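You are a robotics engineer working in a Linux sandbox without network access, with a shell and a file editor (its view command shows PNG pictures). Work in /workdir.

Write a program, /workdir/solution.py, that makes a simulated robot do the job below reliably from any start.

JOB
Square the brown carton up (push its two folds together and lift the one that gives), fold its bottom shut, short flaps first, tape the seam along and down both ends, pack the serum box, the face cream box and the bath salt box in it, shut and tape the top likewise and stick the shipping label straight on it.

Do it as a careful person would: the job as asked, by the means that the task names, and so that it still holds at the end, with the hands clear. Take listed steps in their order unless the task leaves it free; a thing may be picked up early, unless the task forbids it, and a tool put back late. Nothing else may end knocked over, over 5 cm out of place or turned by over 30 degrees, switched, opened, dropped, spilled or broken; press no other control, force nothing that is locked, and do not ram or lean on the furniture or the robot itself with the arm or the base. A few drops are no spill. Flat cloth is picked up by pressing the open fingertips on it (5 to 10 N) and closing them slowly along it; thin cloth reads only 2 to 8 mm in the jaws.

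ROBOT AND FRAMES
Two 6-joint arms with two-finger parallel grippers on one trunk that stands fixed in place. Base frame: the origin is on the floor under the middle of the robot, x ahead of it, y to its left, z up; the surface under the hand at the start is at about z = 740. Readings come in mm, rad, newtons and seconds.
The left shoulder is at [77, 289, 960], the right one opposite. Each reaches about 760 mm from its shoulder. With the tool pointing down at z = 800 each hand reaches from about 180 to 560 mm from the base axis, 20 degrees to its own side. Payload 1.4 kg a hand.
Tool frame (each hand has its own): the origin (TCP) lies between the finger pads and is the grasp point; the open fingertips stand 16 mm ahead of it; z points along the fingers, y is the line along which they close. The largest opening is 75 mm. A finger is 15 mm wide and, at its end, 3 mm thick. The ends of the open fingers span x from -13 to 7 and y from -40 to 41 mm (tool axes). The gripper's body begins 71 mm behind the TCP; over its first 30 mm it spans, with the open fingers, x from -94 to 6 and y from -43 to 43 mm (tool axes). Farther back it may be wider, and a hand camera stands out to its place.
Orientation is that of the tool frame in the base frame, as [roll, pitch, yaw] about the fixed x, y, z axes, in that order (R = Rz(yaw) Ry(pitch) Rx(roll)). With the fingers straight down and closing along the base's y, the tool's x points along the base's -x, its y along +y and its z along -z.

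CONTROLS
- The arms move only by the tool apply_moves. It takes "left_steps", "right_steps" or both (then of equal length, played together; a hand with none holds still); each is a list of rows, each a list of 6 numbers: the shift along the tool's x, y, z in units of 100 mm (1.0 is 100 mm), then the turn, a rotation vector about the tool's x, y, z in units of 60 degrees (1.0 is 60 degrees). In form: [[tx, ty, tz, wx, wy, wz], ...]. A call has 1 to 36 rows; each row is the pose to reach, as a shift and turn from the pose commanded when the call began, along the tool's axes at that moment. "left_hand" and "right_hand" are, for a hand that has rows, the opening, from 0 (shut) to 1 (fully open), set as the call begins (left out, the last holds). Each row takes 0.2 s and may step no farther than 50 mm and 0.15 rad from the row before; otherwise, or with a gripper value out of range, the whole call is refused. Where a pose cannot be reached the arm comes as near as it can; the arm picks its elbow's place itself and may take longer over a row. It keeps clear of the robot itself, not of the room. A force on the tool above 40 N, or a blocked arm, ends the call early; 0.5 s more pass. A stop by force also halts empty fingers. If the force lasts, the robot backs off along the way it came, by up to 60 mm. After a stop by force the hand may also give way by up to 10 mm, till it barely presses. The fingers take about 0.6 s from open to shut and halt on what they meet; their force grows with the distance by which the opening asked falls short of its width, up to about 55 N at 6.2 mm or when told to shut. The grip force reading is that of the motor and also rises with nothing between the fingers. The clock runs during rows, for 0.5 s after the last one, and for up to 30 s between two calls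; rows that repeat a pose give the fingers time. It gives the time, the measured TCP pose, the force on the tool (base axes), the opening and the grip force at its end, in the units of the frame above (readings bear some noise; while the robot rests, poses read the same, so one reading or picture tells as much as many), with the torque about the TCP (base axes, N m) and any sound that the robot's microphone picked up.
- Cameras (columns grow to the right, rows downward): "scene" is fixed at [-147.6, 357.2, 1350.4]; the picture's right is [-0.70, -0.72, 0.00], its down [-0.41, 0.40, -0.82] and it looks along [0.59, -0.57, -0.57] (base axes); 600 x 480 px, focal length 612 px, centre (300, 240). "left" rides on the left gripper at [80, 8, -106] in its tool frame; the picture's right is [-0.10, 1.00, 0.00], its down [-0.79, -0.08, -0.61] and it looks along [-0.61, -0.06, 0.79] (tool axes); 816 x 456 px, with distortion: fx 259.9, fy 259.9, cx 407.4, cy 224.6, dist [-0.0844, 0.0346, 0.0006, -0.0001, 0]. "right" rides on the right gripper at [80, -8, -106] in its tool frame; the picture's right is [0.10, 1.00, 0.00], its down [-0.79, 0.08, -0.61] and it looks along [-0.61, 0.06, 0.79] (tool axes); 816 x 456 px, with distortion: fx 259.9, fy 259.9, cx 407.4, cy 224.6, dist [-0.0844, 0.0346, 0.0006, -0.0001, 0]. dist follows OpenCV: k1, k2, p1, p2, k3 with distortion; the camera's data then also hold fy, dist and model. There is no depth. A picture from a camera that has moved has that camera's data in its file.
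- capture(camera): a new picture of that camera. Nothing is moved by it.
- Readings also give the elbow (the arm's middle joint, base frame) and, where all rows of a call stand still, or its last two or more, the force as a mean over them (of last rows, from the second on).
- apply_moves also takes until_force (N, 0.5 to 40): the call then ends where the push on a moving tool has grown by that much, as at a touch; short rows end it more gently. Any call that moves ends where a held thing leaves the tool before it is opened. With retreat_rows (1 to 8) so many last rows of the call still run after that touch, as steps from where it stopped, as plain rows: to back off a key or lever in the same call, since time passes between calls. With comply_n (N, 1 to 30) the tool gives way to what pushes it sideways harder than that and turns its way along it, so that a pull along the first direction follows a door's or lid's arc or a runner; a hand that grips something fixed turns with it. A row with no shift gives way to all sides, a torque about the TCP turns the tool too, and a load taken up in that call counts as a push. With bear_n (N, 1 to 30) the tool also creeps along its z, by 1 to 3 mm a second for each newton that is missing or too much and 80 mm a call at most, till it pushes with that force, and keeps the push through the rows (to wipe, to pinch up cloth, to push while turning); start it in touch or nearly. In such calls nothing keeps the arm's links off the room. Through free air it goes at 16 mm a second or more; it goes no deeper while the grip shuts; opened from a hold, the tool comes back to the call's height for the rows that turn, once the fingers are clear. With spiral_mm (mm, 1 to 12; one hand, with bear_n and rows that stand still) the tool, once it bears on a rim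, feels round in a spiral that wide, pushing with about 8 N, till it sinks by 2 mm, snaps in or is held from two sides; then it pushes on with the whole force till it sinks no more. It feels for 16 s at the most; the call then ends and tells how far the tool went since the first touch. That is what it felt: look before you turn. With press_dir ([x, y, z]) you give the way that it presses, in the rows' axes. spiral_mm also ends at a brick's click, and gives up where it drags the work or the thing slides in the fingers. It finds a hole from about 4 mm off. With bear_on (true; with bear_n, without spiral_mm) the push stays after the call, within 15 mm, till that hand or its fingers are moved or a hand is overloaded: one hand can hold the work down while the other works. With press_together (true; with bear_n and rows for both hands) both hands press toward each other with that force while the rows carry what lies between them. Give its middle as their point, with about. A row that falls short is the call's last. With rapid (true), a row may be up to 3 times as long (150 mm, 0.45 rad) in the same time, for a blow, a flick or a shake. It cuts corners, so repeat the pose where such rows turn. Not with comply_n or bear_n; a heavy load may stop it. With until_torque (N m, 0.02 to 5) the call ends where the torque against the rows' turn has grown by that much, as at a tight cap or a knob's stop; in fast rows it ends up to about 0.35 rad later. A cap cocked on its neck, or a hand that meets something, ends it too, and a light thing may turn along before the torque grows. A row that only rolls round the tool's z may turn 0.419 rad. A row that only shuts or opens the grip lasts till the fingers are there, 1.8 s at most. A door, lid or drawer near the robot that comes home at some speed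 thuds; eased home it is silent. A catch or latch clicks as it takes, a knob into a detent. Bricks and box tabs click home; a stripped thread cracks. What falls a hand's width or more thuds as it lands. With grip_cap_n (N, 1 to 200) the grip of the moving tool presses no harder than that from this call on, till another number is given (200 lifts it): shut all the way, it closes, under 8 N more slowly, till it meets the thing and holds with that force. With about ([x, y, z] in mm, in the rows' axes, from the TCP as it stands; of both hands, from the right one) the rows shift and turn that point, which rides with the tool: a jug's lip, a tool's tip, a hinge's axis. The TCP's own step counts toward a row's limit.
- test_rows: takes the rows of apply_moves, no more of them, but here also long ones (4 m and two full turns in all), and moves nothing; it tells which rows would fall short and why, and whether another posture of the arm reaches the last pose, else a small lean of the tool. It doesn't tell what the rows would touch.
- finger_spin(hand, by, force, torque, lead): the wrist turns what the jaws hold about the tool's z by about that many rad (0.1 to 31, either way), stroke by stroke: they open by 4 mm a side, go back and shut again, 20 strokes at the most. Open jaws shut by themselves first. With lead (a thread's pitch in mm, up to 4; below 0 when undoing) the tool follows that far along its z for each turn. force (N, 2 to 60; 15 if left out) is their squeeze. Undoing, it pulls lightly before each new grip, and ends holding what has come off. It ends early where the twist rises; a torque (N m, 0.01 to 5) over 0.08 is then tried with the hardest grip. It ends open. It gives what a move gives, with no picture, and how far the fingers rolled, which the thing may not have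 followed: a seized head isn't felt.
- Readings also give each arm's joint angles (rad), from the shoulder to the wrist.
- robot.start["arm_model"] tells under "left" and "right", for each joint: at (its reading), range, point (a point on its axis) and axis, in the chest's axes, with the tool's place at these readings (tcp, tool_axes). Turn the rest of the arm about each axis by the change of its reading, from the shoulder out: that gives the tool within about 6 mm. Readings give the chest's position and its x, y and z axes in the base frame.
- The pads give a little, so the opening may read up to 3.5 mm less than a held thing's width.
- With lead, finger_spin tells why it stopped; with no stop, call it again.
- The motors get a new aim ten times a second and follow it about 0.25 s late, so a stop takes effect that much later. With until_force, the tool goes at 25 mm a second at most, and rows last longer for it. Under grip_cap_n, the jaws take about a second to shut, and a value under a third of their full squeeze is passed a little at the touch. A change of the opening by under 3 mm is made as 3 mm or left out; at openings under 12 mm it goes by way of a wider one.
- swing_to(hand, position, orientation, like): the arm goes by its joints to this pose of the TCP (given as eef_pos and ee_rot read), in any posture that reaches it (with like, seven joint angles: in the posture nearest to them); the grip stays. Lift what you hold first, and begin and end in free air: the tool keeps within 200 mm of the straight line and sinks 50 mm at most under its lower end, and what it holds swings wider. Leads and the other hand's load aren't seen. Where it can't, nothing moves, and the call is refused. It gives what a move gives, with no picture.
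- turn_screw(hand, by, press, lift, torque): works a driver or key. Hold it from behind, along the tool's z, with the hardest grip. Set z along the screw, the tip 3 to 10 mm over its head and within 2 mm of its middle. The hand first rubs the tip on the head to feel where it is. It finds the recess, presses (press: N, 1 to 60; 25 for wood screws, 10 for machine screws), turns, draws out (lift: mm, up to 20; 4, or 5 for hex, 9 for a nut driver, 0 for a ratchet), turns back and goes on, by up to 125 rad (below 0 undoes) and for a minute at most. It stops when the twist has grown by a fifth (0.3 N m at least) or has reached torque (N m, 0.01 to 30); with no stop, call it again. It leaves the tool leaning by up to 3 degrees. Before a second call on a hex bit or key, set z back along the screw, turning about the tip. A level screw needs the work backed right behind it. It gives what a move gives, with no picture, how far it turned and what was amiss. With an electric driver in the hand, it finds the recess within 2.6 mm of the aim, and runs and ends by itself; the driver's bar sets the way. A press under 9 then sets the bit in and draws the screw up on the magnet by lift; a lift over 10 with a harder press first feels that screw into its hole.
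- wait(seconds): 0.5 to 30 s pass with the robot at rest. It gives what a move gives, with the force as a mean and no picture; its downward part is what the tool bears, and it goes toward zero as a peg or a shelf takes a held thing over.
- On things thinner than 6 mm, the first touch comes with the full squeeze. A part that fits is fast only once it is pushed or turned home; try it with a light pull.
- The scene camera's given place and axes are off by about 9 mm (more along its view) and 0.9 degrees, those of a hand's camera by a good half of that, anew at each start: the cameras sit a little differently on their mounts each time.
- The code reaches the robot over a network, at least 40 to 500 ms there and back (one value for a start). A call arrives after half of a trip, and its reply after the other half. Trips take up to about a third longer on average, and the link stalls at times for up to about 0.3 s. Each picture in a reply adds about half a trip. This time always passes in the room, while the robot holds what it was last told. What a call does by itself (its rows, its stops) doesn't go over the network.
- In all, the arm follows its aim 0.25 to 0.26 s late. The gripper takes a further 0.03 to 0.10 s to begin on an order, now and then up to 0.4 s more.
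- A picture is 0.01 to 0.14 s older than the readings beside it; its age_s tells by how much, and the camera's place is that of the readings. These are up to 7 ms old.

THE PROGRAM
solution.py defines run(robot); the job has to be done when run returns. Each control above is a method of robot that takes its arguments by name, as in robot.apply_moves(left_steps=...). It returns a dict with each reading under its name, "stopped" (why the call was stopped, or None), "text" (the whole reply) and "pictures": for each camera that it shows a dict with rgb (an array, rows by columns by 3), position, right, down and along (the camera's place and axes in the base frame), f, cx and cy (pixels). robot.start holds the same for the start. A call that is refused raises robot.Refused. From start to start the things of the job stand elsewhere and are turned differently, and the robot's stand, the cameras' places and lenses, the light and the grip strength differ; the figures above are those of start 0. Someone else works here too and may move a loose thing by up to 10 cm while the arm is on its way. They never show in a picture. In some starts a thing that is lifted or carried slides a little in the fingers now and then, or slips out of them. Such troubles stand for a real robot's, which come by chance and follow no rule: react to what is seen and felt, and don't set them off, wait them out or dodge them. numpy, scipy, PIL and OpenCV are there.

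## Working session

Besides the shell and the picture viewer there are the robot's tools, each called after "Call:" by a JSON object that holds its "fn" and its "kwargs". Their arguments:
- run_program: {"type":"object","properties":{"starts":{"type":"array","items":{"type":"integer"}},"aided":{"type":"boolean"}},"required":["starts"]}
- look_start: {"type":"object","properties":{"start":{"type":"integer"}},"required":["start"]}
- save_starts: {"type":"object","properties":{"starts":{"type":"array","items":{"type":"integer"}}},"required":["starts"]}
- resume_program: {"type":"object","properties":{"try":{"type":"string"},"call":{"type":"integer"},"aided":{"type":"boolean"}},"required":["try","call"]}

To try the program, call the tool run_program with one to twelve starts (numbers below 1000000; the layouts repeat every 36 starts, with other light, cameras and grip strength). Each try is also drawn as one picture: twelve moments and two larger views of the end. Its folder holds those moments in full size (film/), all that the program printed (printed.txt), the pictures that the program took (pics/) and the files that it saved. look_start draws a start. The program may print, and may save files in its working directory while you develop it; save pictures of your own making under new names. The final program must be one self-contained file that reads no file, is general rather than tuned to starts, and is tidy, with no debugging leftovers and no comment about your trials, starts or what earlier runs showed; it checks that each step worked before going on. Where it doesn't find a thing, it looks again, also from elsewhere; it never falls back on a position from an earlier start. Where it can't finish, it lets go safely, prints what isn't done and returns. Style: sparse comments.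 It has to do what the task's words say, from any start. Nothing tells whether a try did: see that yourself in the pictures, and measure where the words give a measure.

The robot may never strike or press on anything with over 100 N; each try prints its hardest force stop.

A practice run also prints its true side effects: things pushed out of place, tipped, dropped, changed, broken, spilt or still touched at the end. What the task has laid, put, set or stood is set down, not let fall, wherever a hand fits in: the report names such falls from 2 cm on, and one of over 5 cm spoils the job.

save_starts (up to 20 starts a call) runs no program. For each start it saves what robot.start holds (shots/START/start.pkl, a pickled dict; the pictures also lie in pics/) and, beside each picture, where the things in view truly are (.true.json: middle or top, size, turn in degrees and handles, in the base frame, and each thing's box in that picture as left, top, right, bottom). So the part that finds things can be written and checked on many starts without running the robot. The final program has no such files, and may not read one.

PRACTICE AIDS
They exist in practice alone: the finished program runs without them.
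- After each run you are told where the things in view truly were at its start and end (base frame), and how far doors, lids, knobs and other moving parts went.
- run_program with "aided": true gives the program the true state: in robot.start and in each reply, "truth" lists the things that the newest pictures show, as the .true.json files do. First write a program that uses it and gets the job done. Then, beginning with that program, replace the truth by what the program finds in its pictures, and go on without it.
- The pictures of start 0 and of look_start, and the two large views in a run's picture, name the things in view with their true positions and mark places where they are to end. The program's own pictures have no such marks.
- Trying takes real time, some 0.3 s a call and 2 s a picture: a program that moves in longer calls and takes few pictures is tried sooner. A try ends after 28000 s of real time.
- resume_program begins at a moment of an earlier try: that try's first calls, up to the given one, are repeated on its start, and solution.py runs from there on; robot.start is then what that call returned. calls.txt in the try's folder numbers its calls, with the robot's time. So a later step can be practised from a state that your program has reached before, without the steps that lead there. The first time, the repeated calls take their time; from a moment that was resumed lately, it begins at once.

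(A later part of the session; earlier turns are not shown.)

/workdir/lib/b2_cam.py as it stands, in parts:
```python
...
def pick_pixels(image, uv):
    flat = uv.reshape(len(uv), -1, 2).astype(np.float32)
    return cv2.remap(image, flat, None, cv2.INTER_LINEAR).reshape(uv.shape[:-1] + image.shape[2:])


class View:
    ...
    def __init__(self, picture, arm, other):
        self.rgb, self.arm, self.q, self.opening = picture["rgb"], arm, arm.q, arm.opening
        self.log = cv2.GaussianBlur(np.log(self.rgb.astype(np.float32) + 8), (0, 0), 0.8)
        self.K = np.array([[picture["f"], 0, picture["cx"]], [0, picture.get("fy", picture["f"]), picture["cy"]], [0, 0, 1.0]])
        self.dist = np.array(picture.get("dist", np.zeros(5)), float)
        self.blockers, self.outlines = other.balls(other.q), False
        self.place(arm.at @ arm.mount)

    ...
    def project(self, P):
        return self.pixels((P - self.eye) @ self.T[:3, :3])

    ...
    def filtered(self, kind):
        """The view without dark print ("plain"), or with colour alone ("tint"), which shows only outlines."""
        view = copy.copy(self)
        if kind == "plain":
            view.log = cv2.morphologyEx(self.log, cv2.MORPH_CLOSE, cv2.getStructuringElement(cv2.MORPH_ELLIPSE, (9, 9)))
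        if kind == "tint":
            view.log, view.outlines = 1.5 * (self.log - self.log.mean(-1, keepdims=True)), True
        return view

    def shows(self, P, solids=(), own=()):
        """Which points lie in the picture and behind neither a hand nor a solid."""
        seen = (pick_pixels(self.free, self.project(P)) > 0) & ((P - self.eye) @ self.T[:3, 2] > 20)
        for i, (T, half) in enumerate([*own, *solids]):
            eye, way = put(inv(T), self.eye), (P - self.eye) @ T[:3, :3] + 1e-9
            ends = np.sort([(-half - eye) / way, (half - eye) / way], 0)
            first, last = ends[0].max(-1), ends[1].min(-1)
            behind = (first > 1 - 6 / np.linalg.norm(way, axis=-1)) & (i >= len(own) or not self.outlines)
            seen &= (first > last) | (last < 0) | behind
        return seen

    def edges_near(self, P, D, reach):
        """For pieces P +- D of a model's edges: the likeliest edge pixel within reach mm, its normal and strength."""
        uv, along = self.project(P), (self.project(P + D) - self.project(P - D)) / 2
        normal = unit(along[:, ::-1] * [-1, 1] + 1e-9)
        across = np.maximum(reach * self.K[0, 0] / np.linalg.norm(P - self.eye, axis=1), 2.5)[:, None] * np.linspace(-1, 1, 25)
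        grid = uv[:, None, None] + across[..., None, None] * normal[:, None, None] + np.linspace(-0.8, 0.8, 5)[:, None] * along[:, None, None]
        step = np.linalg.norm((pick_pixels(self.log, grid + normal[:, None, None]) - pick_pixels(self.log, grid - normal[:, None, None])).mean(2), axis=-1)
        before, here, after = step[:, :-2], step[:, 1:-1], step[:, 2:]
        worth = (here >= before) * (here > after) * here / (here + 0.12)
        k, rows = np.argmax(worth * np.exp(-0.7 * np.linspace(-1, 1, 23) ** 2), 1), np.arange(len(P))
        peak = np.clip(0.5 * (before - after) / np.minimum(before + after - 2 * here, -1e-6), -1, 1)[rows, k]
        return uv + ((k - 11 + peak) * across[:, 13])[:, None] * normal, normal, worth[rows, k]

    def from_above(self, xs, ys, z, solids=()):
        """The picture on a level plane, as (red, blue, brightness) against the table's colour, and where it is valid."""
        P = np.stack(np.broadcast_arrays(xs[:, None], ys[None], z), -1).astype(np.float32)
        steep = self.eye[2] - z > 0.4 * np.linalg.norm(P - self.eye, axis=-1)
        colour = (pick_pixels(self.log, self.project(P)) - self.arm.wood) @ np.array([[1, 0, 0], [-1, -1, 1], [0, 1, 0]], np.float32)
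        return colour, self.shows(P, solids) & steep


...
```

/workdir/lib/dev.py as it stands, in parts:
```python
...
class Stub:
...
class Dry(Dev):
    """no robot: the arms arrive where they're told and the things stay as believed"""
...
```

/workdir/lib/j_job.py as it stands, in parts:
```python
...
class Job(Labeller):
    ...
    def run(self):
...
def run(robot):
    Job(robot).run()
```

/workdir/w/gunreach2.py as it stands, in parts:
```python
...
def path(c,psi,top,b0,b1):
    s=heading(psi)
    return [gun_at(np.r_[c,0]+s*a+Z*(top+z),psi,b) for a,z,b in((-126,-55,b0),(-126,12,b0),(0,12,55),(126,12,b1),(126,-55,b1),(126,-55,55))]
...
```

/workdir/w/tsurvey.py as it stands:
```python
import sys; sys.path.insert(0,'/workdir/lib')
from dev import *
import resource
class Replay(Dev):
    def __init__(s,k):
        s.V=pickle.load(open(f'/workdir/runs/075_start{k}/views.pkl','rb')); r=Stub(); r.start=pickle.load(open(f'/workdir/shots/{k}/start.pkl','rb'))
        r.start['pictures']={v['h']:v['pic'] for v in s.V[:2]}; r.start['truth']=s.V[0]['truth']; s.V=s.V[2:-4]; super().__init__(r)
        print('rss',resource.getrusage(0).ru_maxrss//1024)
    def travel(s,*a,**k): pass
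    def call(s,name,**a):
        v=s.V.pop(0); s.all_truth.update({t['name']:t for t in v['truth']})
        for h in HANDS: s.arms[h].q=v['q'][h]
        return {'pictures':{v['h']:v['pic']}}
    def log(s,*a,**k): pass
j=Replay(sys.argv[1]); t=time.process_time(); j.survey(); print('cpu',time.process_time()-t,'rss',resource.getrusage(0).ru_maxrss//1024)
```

```bash
cd /workdir; python - <<'E'
p='lib/b2_cam.py'; s=open(p).read()
s=s.replace("self.log = cv2.GaussianBlur(np.log(self.rgb.astype(np.float32) + 8), (0, 0), 0.8)","self.log = (2048 * cv2.GaussianBlur(np.log(self.rgb + np.float32(8)), (0, 0), 0.8)).astype(np.int16)")
s=s.replace("view.log, view.outlines = 1.5 * (self.log - self.log.mean(-1, keepdims=True)), True","view.log, view.outlines = cv2.transform(self.log, 1.5 * np.eye(3) - 0.5), True")
s=s.replace('''    def shows(self, P,''','''    def colours(self, uv):
        return pick_pixels(self.log, uv) / np.float32(2048)

    def shows(self, P,''')
s=s.replace("(pick_pixels(self.log, grid + normal[:, None, None]) - pick_pixels(self.log, grid - normal[:, None, None]))","(self.colours(grid + normal[:, None, None]) - self.colours(grid - normal[:, None, None]))")
s=s.replace("pick_pixels(self.log, self.project(P)) - self.arm.wood","self.colours(self.project(P)) - self.arm.wood")
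open(p,'w').write(s)
E
python w/tsurvey.py 9; python - <<'E'
import resource,sys
sys.path.insert(0,'/workdir/lib')
from dev import *
print(resource.getrusage(0).ru_maxrss//1024)
j=Dry(Stub()); j.layout=1
import io,contextlib
with contextlib.redirect_stdout(io.StringIO()): j.run()
print(resource.getrusage(0).ru_maxrss//1024)
E
```

```text
rss 123
    gauge [-11, 10] 0.9 edge 284.0
    flat carton [512, -118, -78] [-0.5, -1.2, 0.0] [0.65, 824.0, 0.37]
    gun [524, -483, 18] [0.3, -3.1, 1.8] [0.53, 470.0, 1.27]
    label [609, 139, 34] [2.3, 0.3, -1.0] [0.61, 192.0, 1.26]
    serum box [334, 245, -84] [-0.6, 0.5, -0.8] [0.62, 139.0, 1.11]
    bath salt box [437, 175, 60] [-0.6, -0.7, 0.8] [0.75, 228.0, 1.36]
    face cream box [470, 296, 25] [-0.7, 1.0, 0.0] [0.77, 169.0, 1.27]
cpu 24.817054397 rss 348
91
156
```

Call:
{"fn": "run_program", "kwargs": {"starts": [0,1,3,4,9,17,22,23,30,32], "aided": true}}

```text
start 0: the program ran to its end; ended at 191 s after 107 calls; force stops 0; side effects: none; picture: runs/076_start0/film.png
truly, at the start (base frame, mm): serum box middle [303.0, 140.0, 759.0], turned 93.0 degrees; brown carton inside top [438.0, -170.0, 818.0], turned -131.0 degrees; face cream box middle [441.0, 138.0, 760.0], turned -84.0 degrees; bath salt box middle [458.0, 38.0, 756.0], turned -47.0 degrees; shipping label middle [581.0, 53.0, 815.0], turned -98.0 degrees; brown carton back bottom flap middle [306.0, -254.0, 751.0], turned to 0.0 degrees (shut 90.0, open 0.0); brown carton right bottom flap middle [286.0, -283.0, 744.0], turned to -0.0 degrees (shut 90.0, open 0.0); brown carton back wall middle [373.0, -313.0, 751.0], turned to 178.0 degrees (shut 90.0, open 0.0); brown carton front bottom flap middle [404.0, -141.0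, 742.0], turned to 0.0 degrees (shut 90.0, open 0.0); brown carton left bottom flap middle [430.0, -117.0, 748.0], turned to 0.0 degrees (shut 90.0, open 0.0); brown carton back top flap middle [440.0, -371.0, 751.0], turned to 0.0 degrees (shut 90.0, open 0.0); brown carton left wall middle [494.0, -173.0, 748.0], turned to 2.0 degrees (shut 90.0, open 0.0); brown carton front top flap middle [538.0, -258.0, 742.0], turned to 0.0 degrees (shut 90.0, open 0.0); label feeder middle [606.0, 49.0, 777.0], turned -98.0 degrees; brown carton left top flap middle [558.0, -228.0, 748.0], turned to 0.0 degrees (shut 90.0, open 0.0); pink pyjama shorts middle [671.0, 284.0, 781.0], its own corners (two of the hem, then the upper outer ends) [[627.0, 299.0, 745.0], [635.0, 188.0, 746.0], [748.0, 184.0, 745.0], [770.0, 313.0, 747.0]], the middle of its top edge [699.0, 218.0, 745.0], 17% lying open
truly, at the end (base frame, mm): brown carton middle [503.0, -144.0, 742.0], turned -102.0 degrees; serum box middle [303.0, 140.0, 759.0], turned 93.0 degrees; brown carton inside top [459.0, -135.0, 818.0], turned -102.0 degrees; face cream box middle [441.0, 138.0, 760.0], turned -84.0 degrees; bath salt box middle [392.0, 37.0, 756.0], turned 151.0 degrees; shipping label middle [581.0, 53.0, 815.0], turned -98.0 degrees; brown carton back bottom flap middle [390.0, -244.0, 834.0], turned to 0.0 degrees (shut 90.0, open 0.0); brown carton right bottom flap middle [383.0, -294.0, 786.0], turned to -0.0 degrees (shut 90.0, open 0.0); brown carton back wall middle [477.0, -263.0, 834.0], turned to 143.9 degrees (shut 90.0, open 0.0); brown carton right wall middle [466.0, -312.0, 786.0], turned to 36.1 degrees (shut 90.0, open 0.0); brown carton back top flap middle [564.0, -281.0,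 834.0], turned to 0.5 degrees (shut 90.0, open 0.0); brown carton right top flap middle [549.0, -330.0, 786.0], turned to -0.1 degrees (shut 90.0, open 0.0); brown carton front bottom flap middle [416.0, -125.0, 742.0], turned to 0.0 degrees (shut 90.0, open 0.0); brown carton left bottom flap middle [430.0, -77.0, 789.0], turned to -0.0 degrees (shut 90.0, open 0.0); red tape gun middle [441.0, -657.0, 769.0], turned -20.0 degrees; brown carton left wall middle [513.0, -95.0, 789.0], turned to 36.1 degrees (shut 90.0, open 0.0)
truly, parts that move: brown carton back bottom flap turns from 90 (shut) to 0 (open) degrees: 0 at the start, 0 to 0 on the way, 0 at the end; brown carton right bottom flap turns from 90 (shut) to 0 (open) degrees: -0 at the start, -0 to -0 on the way, -0 at the end; brown carton back wall turns from 90 (shut) to 0 (open) degrees: 178 at the start, 83.7 to 178 on the way, 143.9 at the end; brown carton front bottom flap turns from 90 (shut) to 0 (open) degrees: 0 at the start, 0 to 0 on the way, 0 at the end; brown carton left bottom flap turns from 90 (shut) to 0 (open) degrees: 0 at the start, 0 to 0 on the way, -0 at the end; brown carton back top flap turns from 90 (shut) to 0 (open) degrees: 0 at the start, 0 to 0.5 on the way, 0.5 at the end; brown carton left wall turns from 90 (shut) to 0 (open) degrees: 2 at the start, 2 to 96.3 on the way, 36.1 at the end; brown carton front top flap turns from 90 (shut) to 0 (open) degrees: 0 at the start, 0 to 0.2 on the way, 0.2 at the end
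7,-471,782] e=[4,10,6]/2 W=[5,20,-2] o=0.0
[69] t=129.1 27 | l p=[475,-117,758] e=[-6,-7,3]/1 W=[-6,-25,-7] o=0.0 | r p=[409,-466,789] e=[6,14,9]/3 W=[6,23,-3] o=0.0
[70] t=130.4 eased | l p=[481,-109,755] e=[0,1,0]/1 W=[-1,-4,-4] o=0.0 | r p=[411,-477,795] e=[3,3,4]/1 W=[1,3,-2] o=0.0
[71] t=133.2 99 | l p=[482,-107,755] e=[1,4,0]/0 W=[-1,-2,-4] o=0.0 | r p=[442,-320,903] e=[-2,-7,0]/1 W=[0,3,-1] o=0.0
[73] t=137.2 136 | l p=[509,19,902] e=[1,2,-2]/1 W=[0,0,0] o=0.0 | r p=[459,-223,850] e=[-2,6,-8]/1 W=[0,0,0] o=0.0
    way left l:reac3.0,trun6.7,othe3.9,room2.6
    way right r:reac1.8,trun4.3,othe1.6,room3.3
[78] t=151.6 track Lying [489, -213, -109, 0, 4, 1, -3, -22] err [3, -61, -6, -51, 4, 1, -3, -22] 0.41 140
    TRUTH USED
    way left l:reac1.0,trun8.0,room-1.0
    RETRY the hand cannot get there
    way left l:reac3.3,trun7.2,othe5.5,room2.6
    way right r:reac2.0,trun4.9,othe1.5,room3.3
[83] t=157.5 track Lying [482, -151, -105, 0, 8, -4, 5, -5] err [-4, 1, -1, -52, 8, -4, 5, -5] 0.47 142
    TRUTH USED
    way left l:reac1.0,trun8.0,room-1.0
    RETRY the hand cannot get there
    way left l:reac3.3,trun7.2,othe5.4,room2.6
    way right r:reac2.0,trun4.9,othe1.3,room3.3
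[88] t=163.0 track Lying [485, -152, -104, -1, 2, -2, -7, -11] err [0, 0, -1, -53, 2, -2, -7, -11] 0.45 140
    TRUTH USED
    way left l:reac1.0,trun8.0,room-1.0
    RETRY the hand cannot get there
    way left l:reac3.3,trun7.2,othe5.3,room2.5
    way right r:reac1.4,trun6.6,othe2.3,room3.2
[93] t=168.4 track Lying [483, -150, -104, -1, -2, -2, 4, -3] err [-2, 2, -1, -53, -2, -2, 4, -3] 0.44 153
    TRUTH USED
squaring the carton up failed: it did not work in several tries
[93] t=168.4 real=560 cpu=46    ===== letting go
[95] t=172.6 real=569 cpu=46    ===== setting the box down
[95] t=172.6 real=569 cpu=46    ===== laying the tape gun down
[95] t=172.6 real=569 cpu=46    ===== putting the tape gun back
    way right r:reac1.4,trun8.0,room10.0
[97] spot gun 25 [324, -747, 11] err [3.8, -3.8, 1.8] [0.68, 15.0, 0.52]
    TRUTH USED
[99] t=179.8 gun gripped | l p=[298,381,981] e=[-2,1,1]/1 W=[0,0,-1] o=56.0 | r p=[249,-774,761] e=[-1,-1,-1]/1 W=[0,1,0] o=21.8
[106] spot gun 25 [413, -670, -23] err [0.9, -6.8, -1.8] [0.51, 16.0, 0.46]
    TRUTH USED
[106] t=188.4 real=616 cpu=46    ===== clearing the hands
not done: squaring the carton up, folding its bottom shut, taping its bottom, turning it upright, packing the boxes, folding its top shut, taping its top, sticking the label on

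start 1: the program ran to its end; ended at 406 s after 208 calls; force stops 0; side effects: none; picture: runs/076_start1/film.png
truly, at the start (base frame, mm): brown carton middle [495.0, -163.0, 742.0], turned -113.0 degrees; serum box middle [397.0, 130.0, 759.0], turned 49.0 degrees; brown carton inside top [454.0, -146.0, 818.0], turned -113.0 degrees; face cream box middle [464.0, 243.0, 760.0], turned -100.0 degrees; bath salt box middle [500.0, 99.0, 756.0], turned 76.0 degrees; shipping label middle [662.0, 141.0, 815.0], turned -75.0 degrees; brown carton back bottom flap middle [356.0, -267.0, 751.0], turned to 0.0 degrees (shut 90.0, open 0.0); brown carton front bottom flap middle [413.0, -129.0, 742.0], turned to 0.0 degrees (shut 90.0, open 0.0); brown carton right bottom flap middle [346.0, -301.0, 744.0], turned to -0.0 degrees (shut 90.0, open 0.0); brown carton left bottom flap middle [430.0, -98.0, 748.0], turned to 0.0 degrees (shut 90.0, open 0.0); brown carton back wall middle [438.0, -301.0, 751.0], turned to 178.0 degrees (shut 90.0, open 0.0); brown carton left wall middle [509.0, -131.0, 748.0], turned to 2.0 degrees (shut 90.0, open 0.0); brown carton back top flap middle [520.0, -335.0, 751.0], turned to 0.0 degrees (shut 90.0, open 0.0); brown carton front top flap middle [577.0, -197.0, 742.0], turned to 0.0 degrees (shut 90.0, open 0.0); brown carton left top flap middle [587.0, -163.0, 748.0], turned to 0.0 degrees (shut 90.0, open 0.0); red tape gun middle [493.0, -529.0, 769.0], turned 16.0 degrees
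truly, at the end (base frame, mm): brown carton middle [395.0, -223.0, 866.0], turned -38.0 degrees; serum box middle [397.0, 135.0, 759.0], turned 47.0 degrees; brown carton inside top [443.0, -163.0, 911.0], turned -38.0 degrees; face cream box middle [464.0, 243.0, 760.0], turned -100.0 degrees; bath salt box middle [513.0, 138.0, 756.0], turned 60.0 degrees; shipping label middle [662.0, 141.0, 815.0], turned -75.0 degrees; brown carton front bottom flap middle [407.0, -208.0, 950.0], turned to 29.9 degrees (shut 90.0, open 0.0); brown carton right bottom flap middle [497.0, -208.0, 913.0], turned to 90.8 degrees (shut 90.0, open 0.0); brown carton front top flap middle [395.0, -224.0, 778.0], turned to -1.5 degrees (shut 90.0, open 0.0); brown carton left bottom flap middle [383.0, -114.0, 911.0], turned to 93.6 degrees (shut 90.0, open 0.0); brown carton right wall middle [528.0, -230.0, 866.0], turned to 92.4 degrees (shut 90.0, open 0.0); brown carton back bottom flap middle [472.0, -115.0, 949.0], turned to 33.8 degrees (shut 90.0, open 0.0); brown carton left wall middle [352.0, -92.0, 866.0], turned to 92.4 degrees (shut 90.0, open 0.0); brown carton right top flap middle [528.0, -230.0, 782.0], turned to -0.0 degrees (shut 90.0, open 0.0); brown carton back wall middle [485.0, -98.0, 866.0], turned to 87.6 degrees (shut 90.0, open 0.0); brown carton left top flap middle [353.0, -92.0, 782.0], turned to 0.8 degrees (shut 90.0, open 0.0)
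truly, parts that move: brown carton back bottom flap turns from 90 (shut) to 0 (open) degrees: 0 at the start, -27 to 77.8 on the way, 33.8 at the end; brown carton front bottom flap turns from 90 (shut) to 0 (open) degrees: 0 at the start, -21.7 to 57.4 on the way, 29.9 at the end; brown carton right bottom flap turns from 90 (shut) to 0 (open) degrees: -0 at the start, -0 to 160.3 on the way, 90.8 at the end; brown carton left bottom flap turns from 90 (shut) to 0 (open) degrees: 0 at the start, 0 to 164.9 on the way, 93.6 at the end; brown carton back wall turns from 90 (shut) to 0 (open) degrees: 178 at the start, 45 to 178 on the way, 87.6 at the end; brown carton left wall turns from 90 (shut) to 0 (open) degrees: 2 at the start, 2 to 135 on the way, 92.4 at the end; brown carton back top flap turns from 90 (shut) to 0 (open) degrees: 0 at the start, -9.1 to 9.2 on the way, -0.5 at the end; brown carton front top flap turns from 90 (shut) to 0 (open) degrees: 0 at the start, -3.2 to 2.7 on the way, -1.5 at the end
 25 [351, -616, 30] err [3.4, -3.2, 1.2] [0.73, 39.0, 0.45]
    TRUTH USED
[170] t=340.6 gun gripped | l p=[298,380,981] e=[-2,0,1]/0 W=[0,0,0] o=0.0 | r p=[309,-655,761] e=[2,0,-1]/1 W=[-1,1,1] o=21.8
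    way left l:reac3.3,trun6.9,gun1.9,room7.1
[173] confirm [-1, 4, 0] 0.71 33 true [-4, 3, 0]
[175] t=349.1 held | l p=[415,-87,927] e=[2,22,-8]/6 W=[-1,-4,-15] o=26.3 | r p=[309,-653,844] e=[1,2,2]/1 W=[0,0,0] o=21.8
[177] up roller 113 10 7 beta 86
[178] over roller 104 -4 9 beta 81
    RETRY the tape does not take
   # 182 stopped in row 21 (right hand): the held thing left the tool; the commanded pose is now the measured one heard: thud
taping its bottom failed: stopped in row 21 (right hand): the held thing left the tool; the commanded pose is now the measured one
[183] t=372.3 real=1129 cpu=55    ===== letting go
[185] t=375.0 real=1135 cpu=55    ===== setting the box down
[185] t=375.0 real=1135 cpu=55    ===== laying the tape gun down
    way right r:reac1.5,trun8.0,othe13.4,room4.2
[189] spot gun 130 [553, -678, 151] err [-143.3, 17.4, 79.1] [0.13, 38.0, 0.12]
    way right r:reac1.5,trun8.0,othe13.4,room4.2
[191] spot gun 200 [623, -675, -104] err [-72.4, 20.6, -176.3] [0.26, 27.0, 0.14]
    way right r:reac2.5,trun8.0,othe12.9,room3.7
[193] spot gun 400 [628, -775, 173] err [-66.0, -79.7, 101.1] [0.31, 39.0, 0.48]
    TRUTH USED
[193] t=385.2 real=1167 cpu=57    ===== putting the tape gun back
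    way right r:reac-28.8,trun8.0,room10.0
    RETRY the hand cannot get there
[196] spot gun 25 [654, -684, 66] err None [0.67, 14.0, 0.33]
    way right r:reac2.0,trun8.0,othe13.5,room2.9
[198] spot gun 130 [697, -705, 45] err [6.4, -9.0, -26.1] [0.36, 47.0, 0.38]
    TRUTH USED
    way right r:reac-28.5,trun8.0,room10.0
    RETRY the hand cannot get there
[201] spot gun 25 [688, -696, 55] err [-3.4, 0.4, -15.8] [0.29, 49.0, 0.35]
    TRUTH USED
    way right r:reac-28.6,trun8.0,room10.0
    RETRY the hand cannot get there
[204] spot gun 25 [674, -680, 66] err [-14.3, 15.5, -4.8] [0.3, 49.0, 0.36]
    TRUTH USED
    way right r:reac-28.2,trun8.0,room10.0
    RETRY the hand cannot get there
[207] spot gun 25 [690, -685, 56] err [2.4, 11.7, -14.9] [0.29, 49.0, 0.35]
    TRUTH USED
putting the tape gun back failed: it did not work in several tries
[207] t=402.6 real=1206 cpu=58    ===== clearing the hands
not done: taping its bottom, turning it upright, packing the boxes, folding its top shut, taping its top, sticking the label on, putting the tape gun back

start 3: the program ran to its end; ended at 232 s after 112 calls; force stops 0; side effects: none; picture: runs/076_start3/film.png
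truly, at the start (base frame, mm): brown carton middle [448.0, -308.0, 742.0], turned -5.0 degrees; serum box middle [369.0, 27.0, 759.0], turned 62.0 degrees; brown carton inside top [444.0, -352.0, 818.0], turned -5.0 degrees; face cream box middle [437.0, 141.0, 760.0], turned -103.0 degrees; bath salt box middle [490.0, 12.0, 756.0], turned -32.0 degrees; shipping label middle [622.0, 46.0, 815.0], turned -113.0 degrees; brown carton left wall middle [413.0, -305.0, 748.0], turned to 2.0 degrees (shut 90.0, open 0.0); brown carton left top flap middle [421.0, -220.0, 748.0], turned to 0.0 degrees (shut 90.0, open 0.0); brown carton left bottom flap middle [405.0, -389.0, 748.0], turned to 0.0 degrees (shut 90.0, open 0.0); brown carton front top flap middle [456.0, -219.0, 742.0], turned to 0.0 degrees (shut 90.0, open 0.0); brown carton front bottom flap middle [439.0, -396.0, 742.0], turned to 0.0 degrees (shut 90.0, open 0.0); brown carton back wall middle [597.0, -322.0, 751.0], turned to 178.0 degrees (shut 90.0, open 0.0); brown carton back top flap middle [605.0, -233.0, 751.0], turned to 0.0 degrees (shut 90.0, open 0.0); brown carton back bottom flap middle [589.0, -410.0, 751.0], turned to 0.0 degrees (shut 90.0, open 0.0); brown carton right top flap middle [640.0, -241.0, 744.0], turned to -0.0 degrees (shut 90.0, open 0.0)
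truly, at the end (base frame, mm): brown carton middle [482.0, -172.0, 742.0], turned -90.0 degrees; serum box middle [369.0, 27.0, 759.0], turned 62.0 degrees; brown carton inside top [438.0, -172.0, 818.0], turned -90.0 degrees; face cream box middle [437.0, 141.0, 760.0], turned -103.0 degrees; bath salt box middle [459.0, 245.0, 756.0], turned 1.0 degrees; shipping label middle [622.0, 46.0, 815.0], turned -113.0 degrees; brown carton back bottom flap middle [394.0, -294.0, 832.0], turned to 0.0 degrees (shut 90.0, open 0.0); brown carton right bottom flap middle [398.0, -344.0, 785.0], turned to -0.0 degrees (shut 90.0, open 0.0); brown carton back wall middle [482.0, -294.0, 832.0], turned to 144.7 degrees (shut 90.0, open 0.0); brown carton right wall middle [482.0, -344.0, 785.0], turned to 35.3 degrees (shut 90.0, open 0.0); brown carton back top flap middle [571.0, -294.0, 832.0], turned to 0.0 degrees (shut 90.0, open 0.0); brown carton front bottom flap middle [394.0, -172.0, 742.0], turned to 0.5 degrees (shut 90.0, open 0.0); brown carton right top flap middle [567.0, -344.0, 785.0], turned to -0.0 degrees (shut 90.0, open 0.0); brown carton left bottom flap middle [398.0, -122.0, 789.0], turned to 0.2 degrees (shut 90.0, open 0.0); brown carton left wall middle [482.0, -122.0, 789.0], turned to 35.3 degrees (shut 90.0, open 0.0); red tape gun middle [536.0, -616.0, 769.0], turned 14.0 degrees
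truly, parts that move: brown carton left wall turns from 90 (shut) to 0 (open) degrees: 2 at the start, 2 to 101.3 on the way, 35.3 at the end; brown carton left top flap turns from 90 (shut) to 0 (open) degrees: 0 at the start, 0 to 0.1 on the way, 0.1 at the end; brown carton left bottom flap turns from 90 (shut) to 0 (open) degrees: 0 at the start, 0 to 0.2 on the way, 0.2 at the end; brown carton front top flap turns from 90 (shut) to 0 (open) degrees: 0 at the start, 0 to 0.5 on the way, 0.4 at the end; brown carton front bottom flap turns from 90 (shut) to 0 (open) degrees: 0 at the start, 0 to 0.6 on the way, 0.5 at the end; brown carton back wall turns from 90 (shut) to 0 (open) degrees: 178 at the start, 78.7 to 178 on the way, 144.7 at the end; brown carton back top flap turns from 90 (shut) to 0 (open) degrees: 0 at the start, 0 to 0 on the way, 0 at the end; brown carton back bottom flap turns from 90 (shut) to 0 (open) degrees: 0 at the start, 0 to 0 on the way, 0 at the end
9,784] e=[1,8,7]/1 W=[-1,13,-1] o=0.0
[74] t=159.5 19 | l p=[468,-170,755] e=[-2,-3,3]/1 W=[2,-18,-7] o=0.0 | r p=[506,-535,787] e=[2,12,10]/2 W=[-1,17,-2] o=0.0
[75] t=161.1 eased | l p=[471,-166,754] e=[1,2,2]/0 W=[0,-4,-5] o=0.0 | r p=[505,-543,789] e=[1,3,1]/0 W=[0,4,-1] o=0.0
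[76] t=164.2 99 | l p=[471,-166,754] e=[1,2,1]/0 W=[0,-2,-5] o=0.0 | r p=[487,-372,899] e=[-2,3,-4]/1 W=[-1,2,0] o=0.0
[78] t=168.7 136 | l p=[459,-37,900] e=[0,1,-2]/1 W=[0,0,0] o=0.0 | r p=[475,-287,849] e=[-6,3,-9]/2 W=[0,0,0] o=0.0
    way left l:reac4.7,trun4.2,othe3.0,room1.8
    way right r:reac1.4,trun4.8,othe2.5,room3.3
[83] t=184.2 track Lying [482, -286, -85, 2, -3, 2, -20, -21] err [5, -106, 6, -51, -3, 2, -20, -21] 0.41 148
    TRUTH USED
    way left l:reac4.3,trun7.9,room-0.0
    RETRY the hand cannot get there
    way left l:reac3.1,trun7.0,othe4.7,room2.5
    way right r:reac1.8,trun4.6,othe1.5,room3.3
[88] t=191.7 track Lying [473, -177, -92, 0, 2, -3, 3, -13] err [-4, 3, -1, -52, 2, -3, 2, -13] 0.42 146
    TRUTH USED
    way left l:reac4.3,trun7.9,room-0.0
    RETRY the hand cannot get there
    way left l:reac3.1,trun7.0,othe4.6,room2.5
    way right r:reac1.8,trun4.6,othe1.3,room3.3
[93] t=198.6 track Lying [473, -181, -91, -1, 1, -2, 2, -26] err [-4, -2, -1, -53, 1, -2, 2, -26] 0.43 144
    TRUTH USED
    way left l:reac4.3,trun7.9,room-0.0
    RETRY the hand cannot get there
    way left l:reac3.1,trun7.0,othe4.5,room2.5
    way right r:reac2.8,trun1.9,othe1.6,room2.7
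[98] t=205.4 track Lying [498, -183, -93, 0, 3, -2, -1, -5] err [22, -4, -2, -52, 3, -2, -1, -5] 0.44 158
    TRUTH USED
squaring the carton up failed: it did not work in several tries
[98] t=205.4 real=636 cpu=47    ===== letting go
[100] t=210.5 real=645 cpu=47    ===== setting the box down
[100] t=210.5 real=645 cpu=47    ===== laying the tape gun down
[100] t=210.5 real=645 cpu=47    ===== putting the tape gun back
    way right r:reac1.9,trun8.0,room10.0
[102] spot gun 25 [373, -708, 11] err [12.7, -0.1, 0.8] [0.75, 21.0, 0.31]
    TRUTH USED
[104] t=218.9 gun gripped | l p=[298,379,980] e=[-2,-1,0]/0 W=[0,0,0] o=56.2 | r p=[290,-737,759] e=[1,1,-3]/0 W=[0,0,1] o=22.0
[111] spot gun 25 [521, -630, 13] err [-2.6, -5.2, 0.1] [0.51, 22.0, 0.21]
    TRUTH USED
[111] t=228.9 real=692 cpu=47    ===== clearing the hands
not done: squaring the carton up, folding its bottom shut, taping its bottom, turning it upright, packing the boxes, folding its top shut, taping its top, sticking the label on

start 4: the program ran to its end; ended at 248 s after 129 calls; force stops 1, the hardest at 40 N; side effects: none; picture: runs/076_start4/film.png
truly, at the start (base frame, mm): brown carton middle [407.0, -317.0, 742.0], turned -90.0 degrees; serum box middle [255.0, -20.0, 759.0], turned -150.0 degrees; brown carton inside top [362.0, -317.0, 818.0], turned -90.0 degrees; face cream box middle [351.0, 81.0, 760.0], turned -93.0 degrees; bath salt box middle [383.0, -69.0, 756.0], turned -45.0 degrees; shipping label middle [523.0, -61.0, 815.0], turned -92.0 degrees; brown carton left bottom flap middle [322.0, -282.0, 748.0], turned to 0.0 degrees (shut 90.0, open 0.0); brown carton front bottom flap middle [318.0, -317.0, 742.0], turned to 0.0 degrees (shut 90.0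, open 0.0); brown carton left wall middle [407.0, -282.0, 748.0], turned to 2.0 degrees (shut 90.0, open 0.0); brown carton back bottom flap middle [319.0, -467.0, 751.0], turned to 0.0 degrees (shut 90.0, open 0.0); brown carton left top flap middle [492.0, -282.0, 748.0], turned to 0.0 degrees (shut 90.0, open 0.0); brown carton front top flap middle [496.0, -317.0, 742.0], turned to 0.0 degrees (shut 90.0, open 0.0); brown carton back wall middle [407.0, -467.0, 751.0], turned to 178.0 degrees (shut 90.0, open 0.0); brown carton right bottom flap middle [323.0, -502.0, 744.0], turned to -0.0 degrees (shut 90.0, open 0.0); face oil bottle middle [600.0, 455.0, 777.0], turned -90.0 degrees; brown carton right wall middle [408.0, -502.0, 744.0], turned to 2.0 degrees (shut 90.0, open 0.0)
truly, at the end (base frame, mm): brown carton middle [419.0, -243.0, 742.0], turned -83.0 degrees; serum box middle [255.0, -20.0, 759.0], turned -150.0 degrees; brown carton inside top [375.0, -248.0, 818.0], turned -83.0 degrees; face cream box middle [351.0, 81.0, 760.0], turned -93.0 degrees; bath salt box middle [367.0, -38.0, 756.0], turned -119.0 degrees; shipping label middle [523.0, -61.0, 815.0], turned -92.0 degrees; brown carton back bottom flap middle [344.0, -371.0, 837.0], turned to 0.1 degrees (shut 90.0, open 0.0); brown carton back wall middle [432.0, -361.0, 837.0], turned to 142.3 degrees (shut 90.0, open 0.0); brown carton right bottom flap middle [354.0, -422.0, 788.0], turned to -0.1 degrees (shut 90.0, open 0.0); brown carton right wall middle [438.0, -413.0, 788.0], turned to 37.7 degrees (shut 90.0, open 0.0); brown carton back top flap middle [521.0, -351.0, 837.0], turned to 0.1 degrees (shut 90.0, open 0.0); brown carton left bottom flap middle [329.0, -201.0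, 791.0], turned to 0.1 degrees (shut 90.0, open 0.0); brown carton front bottom flap middle [331.0, -253.0, 742.0], turned to 0.7 degrees (shut 90.0, open 0.0); brown carton left wall middle [413.0, -192.0, 791.0], turned to 37.7 degrees (shut 90.0, open 0.0); brown carton right top flap middle [523.0, -403.0, 788.0], turned to 0.0 degrees (shut 90.0, open 0.0); brown carton left top flap middle [497.0, -183.0, 790.0], turned to 1.6 degrees (shut 90.0, open 0.0)
truly, parts that move: brown carton left bottom flap turns from 90 (shut) to 0 (open) degrees: 0 at the start, 0 to 0.1 on the way, 0.1 at the end; brown carton front bottom flap turns from 90 (shut) to 0 (open) degrees: 0 at the start, 0 to 0.7 on the way, 0.7 at the end; brown carton left wall turns from 90 (shut) to 0 (open) degrees: 2 at the start, 2 to 97.1 on the way, 37.7 at the end; brown carton back bottom flap turns from 90 (shut) to 0 (open) degrees: 0 at the start, 0 to 0.1 on the way, 0.1 at the end; brown carton left top flap turns from 90 (shut) to 0 (open) degrees: 0 at the start, 0 to 3.7 on the way, 1.6 at the end; brown carton front top flap turns from 90 (shut) to 0 (open) degrees: 0 at the start, 0 to 0.7 on the way, 0.5 at the end; brown carton back wall turns from 90 (shut) to 0 (open) degrees: 178 at the start, 82.9 to 178 on the way, 142.3 at the end; brown carton right bottom flap turns from 90 (shut) to 0 (open) degrees: -0 at the start, -0.1 to -0 on the way, -0.1 at the end
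] [0.48, 75.0, 0.1]
    TRUTH USED
[96] t=187.1 touch | l p=[398,-217,757] e=[-3,13,1]/3 W=[2,-9,-9] o=0.0 | r p=[447,-596,757] e=[-3,13,-2]/3 W=[-1,3,0] o=0.0
[97] t=188.3 8 | l p=[398,-217,758] e=[0,0,2]/0 W=[1,-9,-7] o=0.0 | r p=[446,-593,768] e=[-1,3,2]/1 W=[-1,7,0] o=0.0
[98] t=189.4 11 | l p=[399,-217,759] e=[0,0,2]/0 W=[1,-11,-7] o=0.0 | r p=[446,-591,779] e=[-1,5,2]/1 W=[-1,10,0] o=0.0
[99] t=190.7 15 | l p=[398,-218,759] e=[-1,-1,3]/0 W=[2,-15,-7] o=0.0 | r p=[447,-589,783] e=[0,7,6]/1 W=[-1,13,-1] o=0.0
[100] t=191.8 19 | l p=[397,-220,760] e=[-2,-3,3]/1 W=[2,-19,-7] o=0.0 | r p=[446,-586,783] e=[-1,10,6]/2 W=[-2,17,-1] o=0.0
[101] t=192.9 23 | l p=[397,-220,760] e=[-1,-3,4]/1 W=[3,-23,-7] o=0.0 | r p=[446,-584,787] e=[0,12,10]/2 W=[-2,20,-3] o=0.0
[102] t=194.4 eased | l p=[399,-215,757] e=[1,2,1]/0 W=[0,-5,-4] o=0.0 | r p=[449,-592,790] e=[1,3,3]/0 W=[0,4,-1] o=0.0
[103] t=197.4 99 | l p=[400,-215,758] e=[2,2,2]/1 W=[1,-3,-5] o=0.0 | r p=[422,-432,901] e=[-4,-8,-1]/2 W=[0,4,0] o=0.0
[105] t=201.7 136 | l p=[383,-87,908] e=[1,1,1]/0 W=[0,-1,0] o=0.0 | r p=[419,-383,901] e=[4,-43,42]/13 W=[3,7,-15] o=0.0
    way left l:reac4.4,trun2.7,othe2.0,room1.8
    way right r:reac1.6,trun3.2,othe1.2,room3.4
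[110] t=216.9 track Lying [424, -369, -82, 1, 11, -4, -3, -22] err [18, -120, 3, -49, 11, -4, -4, -22] 0.4 175
    TRUTH USED
    way left l:reac3.4,trun4.4,room-0.0
    RETRY the hand cannot get there
    way left l:reac2.9,trun5.5,othe3.1,room2.5
    way right r:reac1.4,trun3.1,othe1.5,room3.3
[115] t=223.4 track Lying [404, -250, -85, -3, 1, 0, 4, -6] err [-2, -1, 0, -53, 1, 0, 4, -6] 0.48 140
    TRUTH USED
squaring the carton up failed: it did not work in several tries
[115] t=223.4 real=728 cpu=46    ===== letting go
[117] t=228.1 real=736 cpu=46    ===== setting the box down
[117] t=228.1 real=736 cpu=46    ===== laying the tape gun down
[117] t=228.1 real=736 cpu=46    ===== putting the tape gun back
    way right r:reac1.9,trun7.5,room10.0
[119] spot gun 25 [334, -719, 11] err [4.6, -2.0, 0.8] [0.69, 27.0, 0.73]
[121] t=236.1 gun gripped | l p=[296,380,976] e=[-4,0,-4]/0 W=[0,0,3] o=28.1 | r p=[263,-748,760] e=[-1,1,-2]/0 W=[0,0,1] o=21.8
[128] spot gun 25 [366, -643, -29] err [10.8, -5.9, 1.1] [0.79, 21.0, 0.61]
[128] t=245.7 real=781 cpu=46    ===== clearing the hands
not done: squaring the carton up, folding its bottom shut, taping its bottom, turning it upright, packing the boxes, folding its top shut, taping its top, sticking the label on

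start 9: the program ran to its end; ended at 132 s after 64 calls; force stops 0; side effects: none; picture: runs/076_start9/film.png
truly, at the start (base frame, mm): serum box middle [347.0, 237.0, 759.0], turned -84.0 degrees; brown carton inside top [475.0, -135.0, 818.0], turned -79.0 degrees; face cream box middle [484.0, 285.0, 760.0], turned -66.0 degrees; bath salt box middle [449.0, 166.0, 756.0], turned 58.0 degrees; shipping label middle [617.0, 127.0, 815.0], turned -56.0 degrees; brown carton left bottom flap middle [429.0, -109.0, 748.0], turned to 0.0 degrees (shut 90.0, open 0.0); brown carton front bottom flap middle [432.0, -144.0, 742.0], turned to 0.0 degrees (shut 90.0, open 0.0); brown carton left wall middle [512.0, -92.0, 748.0], turned to 2.0 degrees (shut 90.0, open 0.0); brown carton back bottom flap middle [460.0, -291.0, 751.0], turned to 0.0 degrees (shut 90.0, open 0.0); brown carton right bottom flap middle [471.0, -325.0, 744.0], turned to -0.0 degrees (shut 90.0, open 0.0); brown carton back wall middle [548.0, -274.0, 751.0], turned to 178.0 degrees (shut 90.0, open 0.0); brown carton left top flap middle [595.0, -76.0, 748.0], turned to 0.0 degrees (shut 90.0, open 0.0); brown carton front top flap middle [606.0, -110.0, 742.0], turned to 0.0 degrees (shut 90.0, open 0.0); label feeder middle [639.0, 141.0, 777.0], turned -56.0 degrees; brown carton back top flap middle [635.0, -257.0, 751.0], turned to 0.0 degrees (shut 90.0, open 0.0)
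truly, at the end (base frame, mm): brown carton middle [497.0, -117.0, 742.0], turned -69.0 degrees; serum box middle [347.0, 237.0, 759.0], turned -84.0 degrees; brown carton inside top [456.0, -133.0, 818.0], turned -69.0 degrees; face cream box middle [484.0, 285.0, 760.0], turned -66.0 degrees; bath salt box middle [449.0, 166.0, 756.0], turned 58.0 degrees; shipping label middle [617.0, 127.0, 815.0], turned -56.0 degrees; brown carton back bottom flap middle [467.0, -289.0, 751.0], turned to 0.0 degrees (shut 90.0, open 0.0); brown carton right bottom flap middle [483.0, -320.0, 744.0], turned to -0.0 degrees (shut 90.0, open 0.0); red tape gun middle [519.0, -490.0, 769.0], turned 14.0 degrees; brown carton front bottom flap middle [414.0, -148.0, 742.0], turned to 0.0 degrees (shut 90.0, open 0.0); brown carton back wall middle [550.0, -258.0, 751.0], turned to 178.0 degrees (shut 90.0, open 0.0); brown carton left bottom flap middle [405.0, -114.0, 748.0], turned to 0.0 degrees (shut 90.0, open 0.0); brown carton left wall middle [485.0, -84.0, 748.0], turned to 2.0 degrees (shut 90.0, open 0.0); brown carton back top flap middle [633.0, -226.0, 751.0], turned to 0.0 degrees (shut 90.0, open 0.0)
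truly, parts that move: brown carton left bottom flap turns from 90 (shut) to 0 (open) degrees: 0 at the start, 0 to 0 on the way, 0 at the end; brown carton front bottom flap turns from 90 (shut) to 0 (open) degrees: 0 at the start, 0 to 0 on the way, 0 at the end; brown carton left wall turns from 90 (shut) to 0 (open) degrees: 2 at the start, 2 to 2 on the way, 2 at the end; brown carton back bottom flap turns from 90 (shut) to 0 (open) degrees: 0 at the start, 0 to 0 on the way, 0 at the end; brown carton right bottom flap turns from 90 (shut) to 0 (open) degrees: -0 at the start, -0 to -0 on the way, -0 at the end; brown carton back wall turns from 90 (shut) to 0 (open) degrees: 178 at the start, 178 to 178 on the way, 178 at the end; brown carton left top flap turns from 90 (shut) to 0 (open) degrees: 0 at the start, 0 to 0 on the way, 0 at the end; brown carton front top flap turns from 90 (shut) to 0 (open) degrees: 0 at the start, 0 to 0 on the way, 0 at the end
carton [513, -118, -78] [-0.7, -0.9, -0.3] [0.66, 825.0, 0.37]
    gun [524, -482, 15] [-1.1, -1.4, -0.6] [0.51, 476.0, 1.29]
    label [608, 140, 35] [1.4, 0.9, -0.1] [0.64, 191.0, 1.28]
    serum box [335, 244, -84] [-0.0, 0.0, -0.9] [0.66, 125.0, 1.11]
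    bath salt box [438, 174, 60] [-0.4, -0.8, 0.6] [0.72, 224.0, 1.36]
    face cream box [470, 295, 25] [-0.3, 0.8, -0.3] [0.75, 166.0, 1.27]
[28] t=38.5 real=199 cpu=34    ===== squaring the carton up
    parking [361.0, -562.0, 30.0] 2.1
    way right r:reac2.4,trun8.0,room10.0
[30] spot gun 25 [525, -483, 18] err [0.0, -2.0, 1.5] [0.68, 25.0, 0.72]
[32] t=76.6 gun gripped | l p=[302,379,979] e=[2,-1,-1]/0 W=[0,0,1] o=75.0 | r p=[460,-520,763] e=[1,1,1]/1 W=[0,0,0] o=21.8
[39] spot gun 25 [359, -564, 30] err [1.0, -3.2, 0.0] [0.71, 25.0, 0.64]
    stand [445.0, -180.0, -52.0] [112.6, 92.6, 74.9, 65.0, 60.5]
    flat [512.8, -117.6, -78.2] [480.0, -100.0, -66.0] 1.2
    lying [440.0, -180.0, -90.0] 1.2
    pair 147 l:reac3.0,trun7.9,room3.9,slop3.2 r:reac2.2,trun8.0,room3.3,slop3.6
[42] spot flat carton 25 [513, -122, -78] err [-0.1, -5.5, 0.3] [0.52, 94.0, 0.26]
    TRUTH USED
[44] t=99.5 dragged | l p=[429,-46,764] e=[4,-7,-4]/2 W=[-2,1,-3] o=0.0 | r p=[569,-315,765] e=[-1,-8,-3]/2 W=[0,1,-5] o=0.0
    way left l:reac2.5,trun8.0,othe5.8,room4.9
    way right r:reac2.1,trun2.6,othe1.7,room3.8
   # 47  right hand out of reach, approached as far as the arm can: row 7 (row 7: the arm would meet the other arm; short by 15.0 mm and 0.052 rad)
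squaring the carton up failed: a pose is out of reach
[48] t=107.1 real=348 cpu=37    ===== letting go
   # 50  right hand out of reach, approached as far as the arm can: row 1 (row 1: the arm would meet the other arm; short by 12.0 mm and 0.017 rad)
[51] t=110.9 real=356 cpu=37    ===== setting the box down
[51] t=110.9 real=356 cpu=37    ===== laying the tape gun down
[51] t=110.9 real=356 cpu=37    ===== putting the tape gun back
    way right r:reac2.4,trun8.0,room10.0
[53] spot gun 25 [359, -561, 31] err [1.6, -0.6, 0.5] [0.75, 29.0, 0.7]
[55] t=118.7 gun gripped | l p=[299,380,984] e=[-1,0,4]/1 W=[0,1,-3] o=14.0 | r p=[305,-612,762] e=[1,2,0]/0 W=[0,0,0] o=21.8
[62] spot gun 25 [522, -482, 16] err [1.6, -2.2, 0.6] [0.76, 26.0, 0.69]
[62] t=129.1 real=407 cpu=37    ===== clearing the hands
not done: squaring the carton up, folding its bottom shut, taping its bottom, turning it upright, packing the boxes, folding its top shut, taping its top, sticking the label on

start 17: the program ran to its end; ended at 334 s after 148 calls; force stops 0; side effects: none; picture: runs/076_start17/film.png
truly, at the start (base frame, mm): brown carton middle [457.0, -237.0, 742.0], turned -59.0 degrees; serum box middle [391.0, 189.0, 759.0], turned 104.0 degrees; brown carton inside top [419.0, -260.0, 818.0], turned -59.0 degrees; face cream box middle [471.0, 187.0, 760.0], turned -85.0 degrees; bath salt box middle [507.0, 77.0, 756.0], turned 80.0 degrees; shipping label middle [635.0, 59.0, 815.0], turned -66.0 degrees; brown carton left bottom flap middle [366.0, -251.0, 748.0], turned to 0.0 degrees (shut 90.0, open 0.0); brown carton front bottom flap middle [381.0, -283.0, 742.0], turned to 0.0 degrees (shut 90.0, open 0.0); brown carton left wall middle [439.0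, -207.0, 748.0], turned to 2.0 degrees (shut 90.0, open 0.0); brown carton left top flap middle [511.0, -163.0, 748.0], turned to 0.0 degrees (shut 90.0, open 0.0); brown carton back bottom flap middle [458.0, -412.0, 751.0], turned to 0.0 degrees (shut 90.0, open 0.0); brown carton front top flap middle [533.0, -191.0, 742.0], turned to 0.0 degrees (shut 90.0, open 0.0); brown carton back wall middle [534.0, -366.0, 751.0], turned to 178.0 degrees (shut 90.0, open 0.0); brown carton back top flap middle [610.0, -320.0, 751.0], turned to 0.0 degrees (shut 90.0, open 0.0)
truly, at the end (base frame, mm): brown carton middle [497.0, -123.0, 866.0], turned -55.0 degrees; serum box middle [391.0, 189.0, 759.0], turned 104.0 degrees; brown carton inside top [560.0, -79.0, 911.0], turned -55.0 degrees; face cream box middle [471.0, 187.0, 760.0], turned -85.0 degrees; bath salt box middle [503.0, 99.0, 756.0], turned 88.0 degrees; shipping label middle [635.0, 59.0, 815.0], turned -66.0 degrees; brown carton front bottom flap middle [498.0, -123.0, 955.0], turned to 0.6 degrees (shut 90.0, open 0.0); red tape gun middle [510.0, -598.0, 769.0], turned 30.0 degrees; brown carton front top flap middle [498.0, -123.0, 778.0], turned to 1.3 degrees (shut 90.0, open 0.0); brown carton right bottom flap middle [629.0, -178.0, 951.0], turned to -0.0 degrees (shut 90.0, open 0.0); brown carton right wall middle [629.0, -178.0, 866.0], turned to 83.2 degrees (shut 90.0, open 0.0); brown carton left bottom flap middle [500.0, 6.0, 951.0], turned to -1.4 degrees (shut 90.0, open 0.0); brown carton right top flap middle [629.0, -178.0, 782.0], turned to 0.0 degrees (shut 90.0, open 0.0); brown carton left wall middle [500.0, 5.0, 866.0], turned to 83.2 degrees (shut 90.0, open 0.0)
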